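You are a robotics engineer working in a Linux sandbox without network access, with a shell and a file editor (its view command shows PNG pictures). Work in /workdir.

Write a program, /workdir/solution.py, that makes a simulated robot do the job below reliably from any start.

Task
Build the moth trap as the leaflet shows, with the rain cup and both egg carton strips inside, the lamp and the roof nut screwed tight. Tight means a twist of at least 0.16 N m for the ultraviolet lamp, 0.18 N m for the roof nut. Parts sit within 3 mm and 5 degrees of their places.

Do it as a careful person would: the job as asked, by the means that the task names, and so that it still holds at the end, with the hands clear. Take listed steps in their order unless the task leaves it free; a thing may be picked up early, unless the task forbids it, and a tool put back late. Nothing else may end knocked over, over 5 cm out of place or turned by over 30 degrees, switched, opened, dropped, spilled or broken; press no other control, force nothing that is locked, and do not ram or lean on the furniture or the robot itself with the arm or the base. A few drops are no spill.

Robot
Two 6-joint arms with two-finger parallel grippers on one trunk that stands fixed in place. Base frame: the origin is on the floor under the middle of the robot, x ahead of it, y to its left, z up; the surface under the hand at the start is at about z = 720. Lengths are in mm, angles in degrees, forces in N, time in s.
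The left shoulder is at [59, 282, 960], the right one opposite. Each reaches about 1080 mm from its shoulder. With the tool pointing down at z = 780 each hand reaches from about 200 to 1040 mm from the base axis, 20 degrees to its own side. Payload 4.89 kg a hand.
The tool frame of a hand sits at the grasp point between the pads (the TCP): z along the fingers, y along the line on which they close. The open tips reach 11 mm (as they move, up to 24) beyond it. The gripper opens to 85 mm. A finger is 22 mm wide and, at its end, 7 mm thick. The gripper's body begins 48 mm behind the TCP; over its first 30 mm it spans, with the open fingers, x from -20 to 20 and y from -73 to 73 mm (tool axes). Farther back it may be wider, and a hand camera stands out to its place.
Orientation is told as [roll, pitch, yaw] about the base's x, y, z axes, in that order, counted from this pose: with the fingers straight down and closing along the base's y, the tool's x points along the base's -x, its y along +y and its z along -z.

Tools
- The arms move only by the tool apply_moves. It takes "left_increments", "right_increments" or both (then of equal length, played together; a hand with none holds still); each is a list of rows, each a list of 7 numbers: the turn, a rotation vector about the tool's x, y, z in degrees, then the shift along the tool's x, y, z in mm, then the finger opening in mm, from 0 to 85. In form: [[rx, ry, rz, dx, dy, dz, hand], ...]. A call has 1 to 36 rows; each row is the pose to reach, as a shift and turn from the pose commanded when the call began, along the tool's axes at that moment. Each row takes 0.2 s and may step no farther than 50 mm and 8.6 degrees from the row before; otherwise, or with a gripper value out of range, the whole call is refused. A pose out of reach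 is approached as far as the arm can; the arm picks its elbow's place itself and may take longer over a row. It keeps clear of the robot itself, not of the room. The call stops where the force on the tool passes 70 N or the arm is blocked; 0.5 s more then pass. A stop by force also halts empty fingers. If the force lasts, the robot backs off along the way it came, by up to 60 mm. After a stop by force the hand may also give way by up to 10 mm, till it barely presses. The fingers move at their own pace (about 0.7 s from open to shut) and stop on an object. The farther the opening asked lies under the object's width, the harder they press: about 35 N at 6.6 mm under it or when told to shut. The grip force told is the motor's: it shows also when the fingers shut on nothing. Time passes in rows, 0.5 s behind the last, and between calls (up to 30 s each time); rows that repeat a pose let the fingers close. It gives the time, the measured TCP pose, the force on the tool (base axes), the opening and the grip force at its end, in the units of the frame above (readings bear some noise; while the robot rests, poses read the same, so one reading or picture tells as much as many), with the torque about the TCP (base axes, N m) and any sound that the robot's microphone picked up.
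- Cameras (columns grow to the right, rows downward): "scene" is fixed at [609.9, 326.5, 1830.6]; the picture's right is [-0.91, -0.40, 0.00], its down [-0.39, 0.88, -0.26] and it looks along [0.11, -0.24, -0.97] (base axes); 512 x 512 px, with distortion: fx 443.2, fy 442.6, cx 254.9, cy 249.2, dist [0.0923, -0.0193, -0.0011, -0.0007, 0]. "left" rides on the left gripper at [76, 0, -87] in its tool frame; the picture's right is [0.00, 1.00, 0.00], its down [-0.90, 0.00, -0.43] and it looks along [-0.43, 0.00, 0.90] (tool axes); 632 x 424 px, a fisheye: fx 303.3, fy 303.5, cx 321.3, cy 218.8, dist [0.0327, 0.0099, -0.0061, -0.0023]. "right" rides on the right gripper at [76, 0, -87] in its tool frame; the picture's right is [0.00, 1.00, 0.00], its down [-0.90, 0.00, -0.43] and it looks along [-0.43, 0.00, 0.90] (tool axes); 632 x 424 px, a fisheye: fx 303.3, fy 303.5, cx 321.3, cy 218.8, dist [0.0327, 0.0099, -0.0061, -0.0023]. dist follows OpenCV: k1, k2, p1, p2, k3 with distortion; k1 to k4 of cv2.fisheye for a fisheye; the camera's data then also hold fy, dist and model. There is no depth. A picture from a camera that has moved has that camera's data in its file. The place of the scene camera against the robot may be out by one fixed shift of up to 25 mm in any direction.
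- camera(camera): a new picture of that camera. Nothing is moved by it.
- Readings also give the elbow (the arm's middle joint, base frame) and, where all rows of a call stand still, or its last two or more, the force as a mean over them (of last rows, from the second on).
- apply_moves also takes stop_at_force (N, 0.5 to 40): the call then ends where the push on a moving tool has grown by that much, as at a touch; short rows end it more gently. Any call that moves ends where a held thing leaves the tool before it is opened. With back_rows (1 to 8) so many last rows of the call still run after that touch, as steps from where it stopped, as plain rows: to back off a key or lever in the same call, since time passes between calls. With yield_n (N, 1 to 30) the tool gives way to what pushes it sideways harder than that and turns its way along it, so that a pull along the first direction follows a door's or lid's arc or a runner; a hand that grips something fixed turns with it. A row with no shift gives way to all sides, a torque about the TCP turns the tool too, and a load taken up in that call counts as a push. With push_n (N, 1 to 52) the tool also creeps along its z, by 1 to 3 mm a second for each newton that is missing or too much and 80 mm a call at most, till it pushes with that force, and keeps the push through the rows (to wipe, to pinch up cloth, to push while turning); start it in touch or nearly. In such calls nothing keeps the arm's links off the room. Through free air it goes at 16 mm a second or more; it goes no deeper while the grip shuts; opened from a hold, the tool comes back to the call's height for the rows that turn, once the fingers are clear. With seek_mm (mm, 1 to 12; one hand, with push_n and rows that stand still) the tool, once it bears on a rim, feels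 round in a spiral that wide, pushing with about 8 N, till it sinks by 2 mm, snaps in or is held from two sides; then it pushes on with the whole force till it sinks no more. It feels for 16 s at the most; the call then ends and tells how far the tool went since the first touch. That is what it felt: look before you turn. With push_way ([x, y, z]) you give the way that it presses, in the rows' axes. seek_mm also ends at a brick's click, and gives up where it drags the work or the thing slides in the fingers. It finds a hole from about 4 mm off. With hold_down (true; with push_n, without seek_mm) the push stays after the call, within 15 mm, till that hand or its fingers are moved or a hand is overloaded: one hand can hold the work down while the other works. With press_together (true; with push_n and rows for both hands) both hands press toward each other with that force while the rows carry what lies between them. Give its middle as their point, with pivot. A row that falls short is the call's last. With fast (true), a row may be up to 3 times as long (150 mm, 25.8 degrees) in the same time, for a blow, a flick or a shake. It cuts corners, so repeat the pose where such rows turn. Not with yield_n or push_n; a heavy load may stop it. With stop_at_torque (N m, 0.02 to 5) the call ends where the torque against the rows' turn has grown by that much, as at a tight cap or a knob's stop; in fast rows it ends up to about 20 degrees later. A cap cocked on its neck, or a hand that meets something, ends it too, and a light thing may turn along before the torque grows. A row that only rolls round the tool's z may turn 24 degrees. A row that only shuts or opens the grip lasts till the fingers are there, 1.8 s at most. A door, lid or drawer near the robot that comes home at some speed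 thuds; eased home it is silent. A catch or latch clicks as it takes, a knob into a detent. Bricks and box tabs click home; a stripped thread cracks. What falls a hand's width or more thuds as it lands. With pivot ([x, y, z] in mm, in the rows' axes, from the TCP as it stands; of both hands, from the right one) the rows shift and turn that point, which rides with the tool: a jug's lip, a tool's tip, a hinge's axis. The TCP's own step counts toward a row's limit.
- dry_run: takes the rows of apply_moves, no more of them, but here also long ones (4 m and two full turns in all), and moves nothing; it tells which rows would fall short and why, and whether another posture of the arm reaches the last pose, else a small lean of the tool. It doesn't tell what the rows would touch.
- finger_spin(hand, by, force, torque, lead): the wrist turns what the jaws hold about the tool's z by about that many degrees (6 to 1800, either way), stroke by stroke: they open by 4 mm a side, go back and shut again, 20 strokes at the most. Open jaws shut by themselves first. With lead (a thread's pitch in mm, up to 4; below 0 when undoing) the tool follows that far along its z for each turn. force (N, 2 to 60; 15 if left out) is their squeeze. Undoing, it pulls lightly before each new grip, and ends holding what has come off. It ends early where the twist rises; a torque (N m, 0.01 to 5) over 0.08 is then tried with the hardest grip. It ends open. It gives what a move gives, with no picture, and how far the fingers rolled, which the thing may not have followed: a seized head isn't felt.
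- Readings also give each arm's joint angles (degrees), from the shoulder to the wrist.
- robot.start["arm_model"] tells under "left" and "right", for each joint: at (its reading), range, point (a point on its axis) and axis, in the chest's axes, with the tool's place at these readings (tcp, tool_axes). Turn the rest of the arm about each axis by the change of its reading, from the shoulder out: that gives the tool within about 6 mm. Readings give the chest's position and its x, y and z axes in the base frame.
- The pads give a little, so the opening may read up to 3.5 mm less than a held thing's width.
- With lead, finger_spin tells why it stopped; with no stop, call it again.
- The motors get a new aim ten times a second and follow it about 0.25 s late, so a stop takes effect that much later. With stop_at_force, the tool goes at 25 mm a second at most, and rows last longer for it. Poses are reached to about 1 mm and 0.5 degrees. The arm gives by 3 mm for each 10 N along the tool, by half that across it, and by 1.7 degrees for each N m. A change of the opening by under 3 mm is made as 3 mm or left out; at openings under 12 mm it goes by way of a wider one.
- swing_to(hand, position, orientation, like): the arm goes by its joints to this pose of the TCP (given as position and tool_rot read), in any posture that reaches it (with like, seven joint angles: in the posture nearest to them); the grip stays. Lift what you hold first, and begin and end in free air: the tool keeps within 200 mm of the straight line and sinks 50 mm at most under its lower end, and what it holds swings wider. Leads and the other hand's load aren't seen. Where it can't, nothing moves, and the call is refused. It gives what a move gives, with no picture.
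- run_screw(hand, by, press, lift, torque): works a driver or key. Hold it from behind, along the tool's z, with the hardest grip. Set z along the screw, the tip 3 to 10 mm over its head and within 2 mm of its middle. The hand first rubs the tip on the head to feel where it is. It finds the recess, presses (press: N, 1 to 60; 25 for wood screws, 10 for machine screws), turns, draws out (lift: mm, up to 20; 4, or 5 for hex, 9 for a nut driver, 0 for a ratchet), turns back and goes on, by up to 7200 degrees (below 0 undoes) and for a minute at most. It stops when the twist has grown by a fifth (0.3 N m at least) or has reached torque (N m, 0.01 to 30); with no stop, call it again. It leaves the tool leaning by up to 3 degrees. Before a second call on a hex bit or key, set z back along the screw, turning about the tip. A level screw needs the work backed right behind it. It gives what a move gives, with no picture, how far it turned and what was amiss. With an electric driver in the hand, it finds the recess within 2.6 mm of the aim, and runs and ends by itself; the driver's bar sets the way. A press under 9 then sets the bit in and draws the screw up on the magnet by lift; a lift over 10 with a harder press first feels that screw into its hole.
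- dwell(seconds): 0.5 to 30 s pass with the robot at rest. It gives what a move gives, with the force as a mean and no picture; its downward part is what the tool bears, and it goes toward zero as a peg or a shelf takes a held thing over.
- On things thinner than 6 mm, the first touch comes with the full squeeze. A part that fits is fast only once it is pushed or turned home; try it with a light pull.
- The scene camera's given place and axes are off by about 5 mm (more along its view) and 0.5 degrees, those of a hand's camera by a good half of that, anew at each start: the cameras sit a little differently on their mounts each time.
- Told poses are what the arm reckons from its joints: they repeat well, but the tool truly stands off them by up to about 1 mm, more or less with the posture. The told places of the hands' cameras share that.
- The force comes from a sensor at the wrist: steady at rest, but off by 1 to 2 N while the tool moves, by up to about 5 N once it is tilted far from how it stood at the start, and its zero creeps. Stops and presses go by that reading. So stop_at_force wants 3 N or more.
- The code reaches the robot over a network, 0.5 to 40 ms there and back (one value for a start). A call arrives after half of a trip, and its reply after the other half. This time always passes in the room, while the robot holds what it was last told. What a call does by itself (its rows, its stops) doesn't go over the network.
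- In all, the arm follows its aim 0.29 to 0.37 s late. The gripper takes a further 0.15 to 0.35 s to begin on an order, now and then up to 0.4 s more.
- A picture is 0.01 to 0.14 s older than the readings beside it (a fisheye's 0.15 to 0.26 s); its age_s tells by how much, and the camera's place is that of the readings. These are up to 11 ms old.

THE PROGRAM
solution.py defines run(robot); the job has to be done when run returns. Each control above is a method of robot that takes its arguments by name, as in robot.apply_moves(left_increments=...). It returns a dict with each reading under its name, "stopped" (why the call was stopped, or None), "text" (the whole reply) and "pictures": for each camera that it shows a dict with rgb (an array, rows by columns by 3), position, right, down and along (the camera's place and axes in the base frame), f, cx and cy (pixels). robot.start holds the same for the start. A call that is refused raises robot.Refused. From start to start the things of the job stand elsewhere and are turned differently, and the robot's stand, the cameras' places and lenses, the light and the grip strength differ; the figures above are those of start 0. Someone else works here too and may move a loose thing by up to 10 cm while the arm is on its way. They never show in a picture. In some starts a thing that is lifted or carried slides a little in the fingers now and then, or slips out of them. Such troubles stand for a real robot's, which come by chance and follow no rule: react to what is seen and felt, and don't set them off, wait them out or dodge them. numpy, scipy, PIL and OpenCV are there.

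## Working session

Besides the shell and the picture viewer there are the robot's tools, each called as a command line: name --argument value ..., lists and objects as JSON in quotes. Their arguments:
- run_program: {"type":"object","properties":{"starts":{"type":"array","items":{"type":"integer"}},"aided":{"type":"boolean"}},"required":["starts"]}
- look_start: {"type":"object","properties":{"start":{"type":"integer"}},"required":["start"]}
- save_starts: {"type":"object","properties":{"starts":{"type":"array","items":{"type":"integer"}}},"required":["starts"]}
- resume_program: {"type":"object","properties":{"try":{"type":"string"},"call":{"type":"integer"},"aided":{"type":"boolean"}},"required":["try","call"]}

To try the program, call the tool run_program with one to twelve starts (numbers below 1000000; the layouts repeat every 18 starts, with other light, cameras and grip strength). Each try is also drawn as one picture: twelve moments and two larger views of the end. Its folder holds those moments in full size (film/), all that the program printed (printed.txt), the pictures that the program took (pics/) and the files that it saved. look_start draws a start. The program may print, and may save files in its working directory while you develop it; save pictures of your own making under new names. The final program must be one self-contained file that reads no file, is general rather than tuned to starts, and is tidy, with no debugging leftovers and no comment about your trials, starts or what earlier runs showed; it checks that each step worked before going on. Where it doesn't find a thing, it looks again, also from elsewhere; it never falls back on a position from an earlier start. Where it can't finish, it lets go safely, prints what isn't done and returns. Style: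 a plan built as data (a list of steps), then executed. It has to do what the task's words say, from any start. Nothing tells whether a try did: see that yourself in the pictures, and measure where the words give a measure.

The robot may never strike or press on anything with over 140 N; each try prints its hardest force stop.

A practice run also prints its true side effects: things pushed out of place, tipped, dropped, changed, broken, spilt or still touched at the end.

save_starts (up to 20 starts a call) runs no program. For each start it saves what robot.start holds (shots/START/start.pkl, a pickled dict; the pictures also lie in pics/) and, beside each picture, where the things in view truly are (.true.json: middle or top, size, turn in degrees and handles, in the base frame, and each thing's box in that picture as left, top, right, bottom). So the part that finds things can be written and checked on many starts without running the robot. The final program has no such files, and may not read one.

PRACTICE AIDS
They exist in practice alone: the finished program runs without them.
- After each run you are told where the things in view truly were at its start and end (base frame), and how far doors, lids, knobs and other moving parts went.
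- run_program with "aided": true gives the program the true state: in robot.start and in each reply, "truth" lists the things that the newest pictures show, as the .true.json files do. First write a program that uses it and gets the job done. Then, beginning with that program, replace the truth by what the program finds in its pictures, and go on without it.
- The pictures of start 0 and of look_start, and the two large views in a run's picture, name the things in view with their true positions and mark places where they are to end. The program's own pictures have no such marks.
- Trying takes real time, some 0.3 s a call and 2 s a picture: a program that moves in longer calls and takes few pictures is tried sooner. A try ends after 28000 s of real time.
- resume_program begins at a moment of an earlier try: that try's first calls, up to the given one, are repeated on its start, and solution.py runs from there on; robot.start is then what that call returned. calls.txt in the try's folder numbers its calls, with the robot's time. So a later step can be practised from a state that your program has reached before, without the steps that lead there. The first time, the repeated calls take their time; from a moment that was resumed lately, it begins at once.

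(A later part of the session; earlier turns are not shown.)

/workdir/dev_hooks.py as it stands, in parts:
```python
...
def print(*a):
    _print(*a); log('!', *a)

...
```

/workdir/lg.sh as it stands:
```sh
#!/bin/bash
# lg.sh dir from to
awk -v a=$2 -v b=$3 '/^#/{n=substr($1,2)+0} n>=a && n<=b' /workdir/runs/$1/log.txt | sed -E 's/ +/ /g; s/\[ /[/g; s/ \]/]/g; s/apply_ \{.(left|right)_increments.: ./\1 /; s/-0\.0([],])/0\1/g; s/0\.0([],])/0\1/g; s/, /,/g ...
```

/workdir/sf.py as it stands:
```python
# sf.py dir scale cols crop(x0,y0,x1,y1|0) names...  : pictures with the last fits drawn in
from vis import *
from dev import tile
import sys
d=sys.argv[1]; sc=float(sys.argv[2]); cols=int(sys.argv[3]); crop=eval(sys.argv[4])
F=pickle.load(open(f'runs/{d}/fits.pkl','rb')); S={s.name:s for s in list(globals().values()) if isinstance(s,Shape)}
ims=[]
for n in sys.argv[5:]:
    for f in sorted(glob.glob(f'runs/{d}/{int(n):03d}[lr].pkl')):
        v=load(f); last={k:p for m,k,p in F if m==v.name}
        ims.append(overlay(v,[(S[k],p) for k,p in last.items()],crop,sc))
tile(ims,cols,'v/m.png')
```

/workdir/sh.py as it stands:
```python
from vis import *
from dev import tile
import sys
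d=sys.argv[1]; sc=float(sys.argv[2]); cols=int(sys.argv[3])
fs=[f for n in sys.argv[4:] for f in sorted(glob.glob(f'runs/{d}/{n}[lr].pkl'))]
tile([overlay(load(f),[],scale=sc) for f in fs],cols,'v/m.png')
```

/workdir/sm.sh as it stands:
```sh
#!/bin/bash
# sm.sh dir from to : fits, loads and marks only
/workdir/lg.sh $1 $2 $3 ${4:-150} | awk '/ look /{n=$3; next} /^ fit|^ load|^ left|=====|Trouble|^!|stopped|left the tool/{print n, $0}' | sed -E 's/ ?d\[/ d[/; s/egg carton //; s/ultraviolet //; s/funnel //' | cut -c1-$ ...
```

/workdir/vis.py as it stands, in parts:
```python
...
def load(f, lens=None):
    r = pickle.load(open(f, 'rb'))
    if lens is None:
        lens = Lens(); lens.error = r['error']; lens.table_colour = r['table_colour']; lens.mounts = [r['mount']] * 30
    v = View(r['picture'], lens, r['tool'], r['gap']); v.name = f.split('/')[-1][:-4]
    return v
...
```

```bash
cd /workdir; for s in 2 5; do ./lg.sh 024_start$s 0 900 420 | grep -E 'finger \{|push_n' | tail -8 | sed -E 's/^(#[0-9]+ t[0-9]+).*-> /\1 /' | cut -c1-200; ./sm.sh 024_start$s 0 900 200 | grep -v '#' | tail -9 | grep -E 'left|instal|truth'| cut -c1-150; done; for s in 0 1 2 4 5 6; do echo == $s; grep -E '^! slid' runs/024_start$s/log.txt | tr '\n' ' '; echo; ./sm.sh 024_start$s 0 900 200 | grep ' left ' | grep -v '#' | head -16 | sed -E 's/.* left [0-9]+ \[([^ ]+) ([^ ]+) ([^ ]+) .*/\3/' | tr '\n' ' '; echo; done
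```

```text
#379 t668 p[746.3 18.2 958.5] rot[-0.1 0. 11.8] F[-1.4 2.3 4.7] T[-0.08 0.12 0.04] gap27.2 gf24.7 
#380 t669 p[746.3 18.4 958.4] rot[0. 0. -12.] F[-1.2 2.1 4.7] T[-0.03 0.09 0.03] gap27.2 gf24.0 
#381 t670 p[746.5 18.4 958.3] rot[0. -0.1 -36.3] F[-1.1 2.1 6.2] T[-0.09 0.09 0.03] gap26.8 gf24.5 
#382 t672 p[746.7 18.5 958.3] rot[0. -0.1 -60.] F[-1.4 2.3 6.8] T[-0.11 0.13 0.03] gap26.8 gf24.0 
#383 t673 p[746.8 18.6 958.2] rot[-0.1 -0.1 -84.2] F[-0.5 0.6 4.5] T[-0.08 0.07 0.04] gap26.8 gf23.7 
#384 t738 p[746.9 19.3 956.5] rot[-0.1 -0.2 -83.2] F[0.9 0.8 0.7] T[-0.1 0.14 0.] gap40.8 gf0.0 fingers rolled: 900.0; strokes: 6
#385 t803 p[747.2 18.4 955.3] rot[-0.5 -0.4 -83.1] F[1. 0.9 0.9] T[-0.14 0.16 -0.01] gap40.8 gf0.2 fingers rolled: 900.0; strokes: 6
#386 t838 p[747. 18.6 954.5] rot[-0.7 0.2 9.8] F[0.6 1. 1.3] T[-0.16 0.1 0.] gap40.8 gf0.1 fingers rolled: 241.0; strokes: 4; stopped: the twist at the wrist rose to the torque asked for
375r  left 5 [0.1 0.3 6.7 0.2 -0. 0.4] F [-0.2 1.5 1.4] T [-0.08 0.09 0.01] True
392r  fit instal2 nut s0.92/101 at [747.2 18.2 924.] yaw 35.9 d[0.4 -0. 0.6 -0. -0. 0.2]
392r  fit instal2 nut s0.92/101 at [747.7 18.2 924.5] yaw 35.6 d[0.8 -0.3 1. -1.5 -3.2 0.]
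392r ! truth [('tub',[746.0,18.0,757.0],92.0,0),('nut',[747.0,18.0,932.0],-171.0,0)]
#390 t652 p[702. 124.1 956.1] rot[0. -0.2 12.7] F[-0.9 -0.3 6.] T[-0.11 -0.01 0.05] gap27.5 gf28.4 
#391 t654 p[702. 123.7 956.1] rot[-0.1 -0.2 -11.3] F[-0.2 -2.6 6.1] T[-0.09 0.02 0.03] gap27.5 gf28.7 
#392 t655 p[701.8 123.2 956.] rot[-0.1 -0.3 -35.2] F[-0.5 -3. 5.3] T[-0.01 0.01 0.05] gap27.5 gf28.2 
#393 t656 p[701.8 123.5 955.9] rot[0. -0.3 -59.3] F[-2.4 -3.1 6.3] T[-0.05 0.06 0.03] gap27.5 gf29.0 
#394 t658 p[701.6 123.9 955.8] rot[0.2 -0.2 -83.3] F[-2.9 -3.7 5.] T[-0.06 0.02 0.04] gap27.5 gf28.5 
#395 t720 p[702.4 125.1 954.4] rot[0. -1. -83.4] F[-0.1 -0.3 0.3] T[0.02 -0.02 0.] gap41.3 gf0.0 fingers rolled: 900.0; strokes: 6
#396 t784 p[702.6 125.3 950.9] rot[-0.1 -0.8 -83.9] F[-0.4 -0.1 0.1] T[0. -0.06 -0.01] gap40.8 gf0.1 fingers rolled: 900.0; strokes: 6
#397 t818 p[702.5 125.2 950.2] rot[-1. 0. 19.1] F[-0.9 0. 0.4] T[-0.02 -0.14 0.01] gap40.3 gf0.0 fingers rolled: 244.0; strokes: 4; stopped: the twist at the wrist rose to the torque asked for
386r  left 5 [0.3 0.2 4.7 -0. 0.1 0.1] F [-0.1 -0.2 0.3] T [0.03 0.02 0.02] True
403r  fit instal2 nut s0.93/102 at [703.5 124.6 923.3] yaw 21.8 d[2.3 -0.3 -0.5 -0. -0. 0.2]
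403r  fit instal2 nut s0.95/104 at [704.5 124.7 922.7] yaw 21.6 d[3.2 -0.6 -1.2 -1.2 -3.1 0.]
403r ! truth [('tub',[701.0,124.0,757.0],-129.0,0),('nut',[702.0,125.0,932.0],126.0,0)]
== 0
! slid [ 0.01 -0.01 -1.83] 
-0.4 1.3 0.9 -1.8 9.6 1.1 1.1 10.8 0.4 11.3 0.8 17.5 17.2 17.2 17.4 17.6 
== 1

0.3 1.8 0.1 -2.3 9. 
== 2
! slid [ 0.    0.   -2.35] 
0.4 -0.3 -0.1 -1.8 9.8 -0.1 -0.1 0.4 0.4 6.5 6.6 -0.5 -0.5 -1.2 6.7 
== 4
! slid [-0.02  0.01 -3.55] 
0.6 0.3 2.1 -1.6 5.6 0. 0. 17.6 18.6 18.7 6.9 6.9 0.7 0.7 20.1 20.2 
== 5

0.4 0.8 1. -1.8 9.3 12.5 12.4 10.9 0.1 11. 0.6 11. 0.4 -1.2 4.7 
== 6

0.4 1.5 
```

```bash
cd /workdir && for s in 0 6; do n=$(./lg.sh 024_start$s 0 900 400 | grep -B1 'slipped' | grep -oE '^#[0-9]+' | head -1 | tr -d '#'); ./lg.sh 024_start$s $((n-4)) $n 330 | grep '^#'; done; ./sm.sh 024_start1 200 900 200 | grep -v '#' | cut -c1-140; ./sm.sh 024_start4 300 900 200 | grep -v '#' | tail -32 | head -22 | cut -c1-140
```

```text
#96 t170 right 2r [0.1,-0.1,0,0.3,-0.4,-1.0,26.0]'} -> p[979. -271. 809.2] rot[0.1 -15.9 2.] F[0.3 -0.5 -0.4] T[0.12 -0.05 0.] gap26.2 gf0.2 
#97 t174 right 12r [0.1,-0.1,0,8.6,0.1,30.9,26.0]','stop_at_force': 6} -> p[979.1 -271. 777.2] rot[0.1 -15.9 2.] F[-0.1 -0.2 -0.2] T[0.06 -0.08 -0.01] gap26.2 gf0.0 
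#98 t175 right 2r [0,0,0,0,0,0,0]'} -> p[978.8 -271. 776.7] rot[0.2 -16.2 2.] F[0.6 0.4 -0.1] T[-0.01 0.02 -0.05] gap21.3 gf34.5 
#99 look 099r
#100 t177 right 5r [0,0,0,-5.6,0.1,-19.2,0]','stop_at_force': 40} -> p[978.9 -270.8 796.9] rot[0.2 -16.2 2.] F[0.2 -0.2 -0.8] T[0.07 -0.08 -0.03] gap21.3 gf34.4 
#122 t210 right 12r [-0.1,0.1,0,-0.5,-0.5,32.3,26.0]','stop_at_force': 6} -> p[837.8 -314.2 774.9] rot[-0.1 -0.1 -64.2] F[0.3 0.3 0.1] T[-0.04 0.04 0.01] gap25.9 gf0.1 
#123 t212 right 2r [0,0,0,0,0,0,0]'} -> p[837.5 -315. 775.] rot[0.3 0.4 -64.3] F[-0.4 -0.3 0.2] T[0.05 -0.06 0.02] gap21.8 gf41.9 
#124 look 124r
#125 t214 right 7r [0,0,0,0.2,0.2,-30,0]','stop_at_force': 40} -> p[837.8 -314.2 804.2] rot[0.2 0.4 -64.3] F[-0.1 0. -0.9] T[0.01 -0.02 0.] gap21.8 gf42.3 
#126 t215 right 3r [0,0,0,0.4,0.2,-64.0,0]'} -> p[838.1 -314.1 869.] rot[0.2 0.4 -64.3] F[0.2 -0.3 -0.2] T[0.05 0.02 -0.01] gap21.8 gf41.6 
201l  fit shut_o1 lamp s0.78/79 at [665.3 113.9 732.] yaw -0.4 d[-0. -0. 0.5 0. -0. 0.]
205l  fit follow1 lid s0.85/241 at [686.3 -69.7 767.9] yaw 2.3 d[2. -0.2 0.2 -0. 0. 0.5]
208l  fit refine1 lid s0.95/240 at [686.2 -70. 767.8] yaw 2.2 d[-0.2 -0.4 0.1 -0. -0. -0.1]
208l  fit refine2 lid s0.89/479 at [686.2 -69.8 767.8] yaw 2.3 d[-0.1 -0.1 0.1 -0. -0. -0.]
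208l  left 5 [-0.7 -0.7 9. -0.4 -0. 0.1] F [-0.1 0.2 1.4] T [0. 0. 0.01] True
224l  fit instal2 lamp s0.82/155 at [685.8 -70.8 812.2] yaw 2.0 d[-0.4 -1. 0.4 -0. 0. -0.3]
224l  fit instal2 lamp s0.87/165 at [685.5 -71.5 812.4] yaw 2.3 d[-0.8 -1.6 0.6 -0.5 0.2 -0.]
224l ! truth [('tub',[685.0,-71.0,757.0],89.0,0),('lamp',[686.0,-71.0,873.0],-86.0,0)]
224l ===== lamp state 224
227l  fit follow1 vane s0.62/35 at [668.9 165.5 725.6] yaw -4.1 d[-1.1 -0.2 0.1 0. -0. -0.1]
227l ! stand the first vane in its slot: the vane has moved out of reach
227l ! stand the first vane in its slot: the vane cannot be gripped
227l ! stand the first vane in its slot: the vane cannot be gripped
227l ! stand the first vane in its slot: the vane cannot be gripped
312l  fit shut_o1 vane s0.83/19 at [669.6 320.2 725.] yaw -20.9 d[0. 0. -0.7 -0. 0. -0.]
316l  fit follow1 lid s0.93/276 at [736.6 4. 767.3] yaw 104.7 d[-0.6 -2.1 0.1 -0. 0. 0.]
319l  fit refine1 lid s0.86/178 at [734.7 4.3 767.3] yaw 104.7 d[0.7 1.8 0.2 -0. 0. -0.]
319l  fit refine2 lid s0.82/415 at [736.4 4.5 767.2] yaw 104.6 d[0.5 0.1 0.1 0. -0. -0.1]
319l  left 5 [0. -0.1 20.1 0.1 0.1 -0.] F [-1.2 -0.8 0.1] T [0.14 -0.15 0.01] True
319l  left 5 [-0.9 -0.1 20.2 0.1 0.2 -0.] F [-1. -1.2 0.1] T [0.13 -0.03 0.01] True
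319l  left 5 [-0.1 -0.1 20.1 -0.3 -0.2 -0.] F [-2.1 -1.5 0.8] T [0.03 0.07 0.01] True
319l  left 5 [1.4 -0.1 20.2 0.1 -0.2 -0.] F [-0.8 -0.6 0.] T [0.07 -0.09 0.] True
319l  left 5 [1.3 -0.1 19.9 0.1 -0.2 -0.] F [-1.3 -1. 1.1] T [0.13 -0.16 -0.01] True
319l  left 5 [0.2 0.6 20. -0. -0.2 -0.] F [-0.3 -0.3 0.3] T [0.09 -0.12 -0.01] True
319l  left 5 [-1.3 0.1 19.9 -0.1 0.2 -0.] F [-0.1 -0.3 0.4] T [0.16 -0.18 0.] True
319l  left 5 [-1.6 -0.4 20.1 0.2 0.4 0.3] F [-1.6 -1.9 1.] T [0.11 0.05 -0.02] True
319l  left 5 [0.6 -0.4 20. -0.1 -0.3 -0.1] F [-0.7 -0.9 0.4] T [0.07 -0.06 0.] True
319l  left 5 [1.2 -0.5 19.9 -0.2 -0.4 -0.1] F [0. -2.4 0.6] T [0.13 -0.11 0.02] True
319l  left 5 [1.5 0.1 20.2 -0.3 -0.6 0.1] F [1.9 -1.6 0.2] T [0.03 -0.34 0.] True
319l  left 5 [0.6 0.3 20. -0.1 -0. 0.1] F [1.1 -0.2 -0.7] T [0.13 -0.29 0.] True
319l  left 5 [0.3 0.2 19.6 0.2 -0. 0.2] F [0.6 -0.3 0.5] T [0.17 -0.24 0.] True
319l  left 5 [0.2 0.1 19.7 -0.2 0.1 -0.2] F [0.7 0.1 1.5] T [0.21 -0.11 0.03] True
319l  left 5 [-0.2 0.1 20. 0.4 -0. 0.2] F [0. 0. 0.1] T [0.19 0. 0.] True
319l  left 5 [-0.7 0. 19.7 0.4 0.2 0.2] F [-0.9 0.6 0.4] T [0.24 -0.12 -0.01] True
319l  left 5 [-1.1 0.1 19.7 -0.1 0.1 0.2] F [-1.7 -0.2 1.4] T [0.26 -0.07 -0.04] True
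319l  left 5 [-0.9 -0.1 20.2 0.2 0.6 0.1] F [-2.6 0.2 1.6] T [0.07 0.03 -0.03] True
```

```bash
cd /workdir && ./lg.sh 024_start6 126 140 200; sed -n 125,130p runs/024_start6/calls.txt | cut -c1-200; ./lg.sh 024_start0 120 150 200 | grep -B7 -A6 slipped | cut -c1-160; python sf.py 024_start6 1.0 2 0 131 134
```

```text
#126 t215 right 3r [0,0,0,0.4,0.2,-64.0,0]'} -> p[838.1 -314.1 869.] rot[0.2 0.4 -64.3] F[0.2 -0.3 -0.2] T[0.05 0.02 -0.01] gap21.8 gf41.6 
! lay the second egg carton strip in its fence: the egg carton strip slipped out of the fingers
#128 t221 right 2r [0,0,0,0,0,0,6.0]'} -> p[790.2 102.8 866.6] rot[0.4 0.6 64.5] F[-0.1 -0.4 0.] T[0.07 -0.02 0.01] gap6.1 gf0.0 
#129 t222 right 5r [0,0,0,3.8,2.1,-29.9,6.0]'} -> p[787.2 101. 896.6] rot[0.4 0.6 64.5] F[0.4 0.1 -1.] T[-0.02 0.04 0.] gap6.1 gf0.0 
#130 t224 right 3r [0,0,0,14.6,8.1,-53.7,85.0]'} -> p[773.9 91. 950.3] rot[0.3 0.4 64.5] F[0.5 -0.2 0.1] T[0.04 0.06 0.] gap85.1 gf0.1 
#131 t226 right 5r [0.2,-0.5,31.0,-2.1,-3.1,-0.2,85.0]'} -> p[777.3 92.2 950.3] rot[-0.2 0.4 33.5] F[-0.2 -0.1 0.2] T[0.02 -0.03 0.] gap85.1 gf0.0 
#132 look 132r
! lay the second egg carton strip in its fence: the egg carton strip cannot be gripped
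#133 t229 right 5r [0,0,0,12.2,-0.5,-29.9,85.0]'} -> p[767.8 84.8 980.] rot[-0.2 0.4 33.5] F[0.1 -0.6 -0.4] T[0.09 0.01 -0.01] gap85.1 gf0.0 
! lay the second egg carton strip in its fence: the egg carton strip cannot be gripped
#134 t230 right 5r [0,0,0,8.2,-0.4,-29.9,85.0]'} -> p[761.4 80.3 1010.2] rot[-0.2 0.4 33.5] F[-0.5 0.4 -0.4] T[-0.05 -0.07 -0.01] gap85.1 gf0.2 
! lay the second egg carton strip in its fence: the egg carton strip cannot be gripped
125 214.0 s apply_moves
126 215.3 s apply_moves
127 219.4 s apply_moves
128 220.8 s apply_moves
129 222.5 s apply_moves
130 224.4 s apply_movesTraceback (most recent call last):
  File "/workdir/sf.py", line 12, in <module>
    tile(ims,cols,'v/m.png')
    ~~~~^^^^^^^^^^^^^^^^^^^^
  File "/workdir/dev.py", line 31, in tile
    w = max(r.shape[1] for r in rows)
ValueError: max() iterable argument is empty
```

View /workdir/v/m.png

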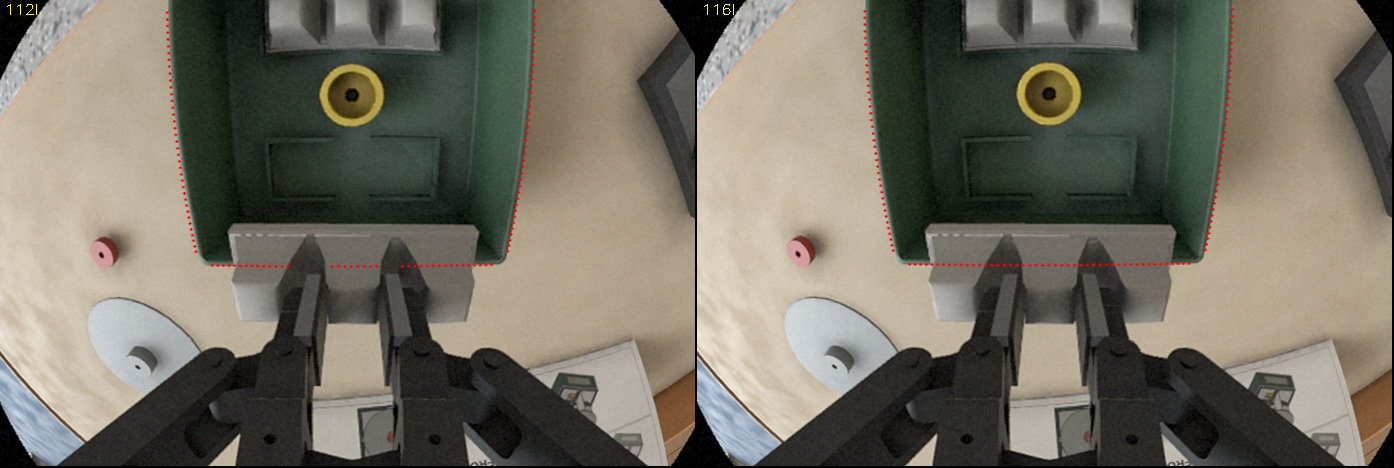

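```bash
cd /workdir && rm -f v/m.png; python sh.py 024_start6 1.3 1 132; python - <<'E'
import pickle
t=pickle.load(open('/workdir/runs/024_start6/132r.pkl','rb'))['truth']
print([(x['name'][-5:],x['centre'],x['yaw'],x['tilt']) for x in t if x['name'][-3:] in('rip','tub')])
E
grep -n slipped runs/024_start0/log.txt; ./lg.sh 024_start0 100 135 170 | grep -B5 -A8 'first' | cut -c1-150
```

```text
[('p tub', [760.0, 35.0, 757.0], 154.0, 0), ('strip', [738.0, -10.0, 744.0], 154.0, 0), ('strip', [758.0, 93.0, 749.0], -27.0, 5)]
130:! lay the first egg carton strip in its fence: the egg carton strip slipped out of the fingers
#100 t177 right 5r [0,0,0,-5.6,0.1,-19.2,0]','stop_at_force': 40} -> p[978.9 -270.8 796.9] rot[0.2 -16.2 2.] F[0.2 -0.2 -0.8] T[0.07 -0.08 -0.03] gap2
! lay the first egg carton strip in its fence: the egg carton strip slipped out of the fingers
#102 t180 right 2r [0,0,0,0,0,0,6.0]'} -> p[873.5 -202.2 795.8] rot[0.2 -16.3 2.] F[0.5 -0.7 -0.4] T[0.15 -0.03 0.01] gap6.1 gf0.1 
#103 t181 right 4r [0,0,0,-8.4,0.1,-28.8,6.0]'} -> p[873.1 -202.5 825.2] rot[0.2 -16.3 2.] F[0.3 -0.5 -0.6] T[0.12 -0.05 -0.02] gap6.1 gf0.1 
#104 t183 right 4r [0,0,0,-35.1,0.4,-119.9,85.0]'} -> p[873.1 -202.3 951.1] rot[0.2 -16.6 1.9] F[0.2 -0.2 -0.8] T[0.08 -0.09 -0.04] gap85.1 gf0.0 
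#105 t184 right 5r [-1.5,16.6,-11.9,-36.9,6.9,12.0,85.0]'} -> p[911.3 -193.9 949.5] rot[-0.2 0.2 13.9] F[0. -0.3 0.2] T[0.05 -0.02 -0.02] gap85.1 gf0.
#106 look 106r
#107 t187 right 3r [0,0,0,24.2,-0.7,-70.4,85.0]'} -> p[888.6 -201.1 1020.2] rot[-0.2 0.2 13.8] F[0.5 0.5 -0.3] T[-0.05 0.06 -0.05] gap85.1 gf0.1 
#108 t190 right 13r [-0.2,-0.2,13.8,468.1,-192.8,2.5,85.0]'} -> p[481.1 -500.5 1019.3] rot[0.3 0.3 0.2] F[-0.1 0.5 -0.2] T[-0.04 -0.04 -0.04] gap85.1 
#109 t193 left 12r [-0.1,0.1,20.3,-316.7,-370,1.2,85.0]'} -> p[796.8 130.6 1020.7] rot[-0.1 0. -20.2] F[-0.7 0.1 0.] T[-0.01 -0.1 -0.01] gap85.1 gf0.0
```

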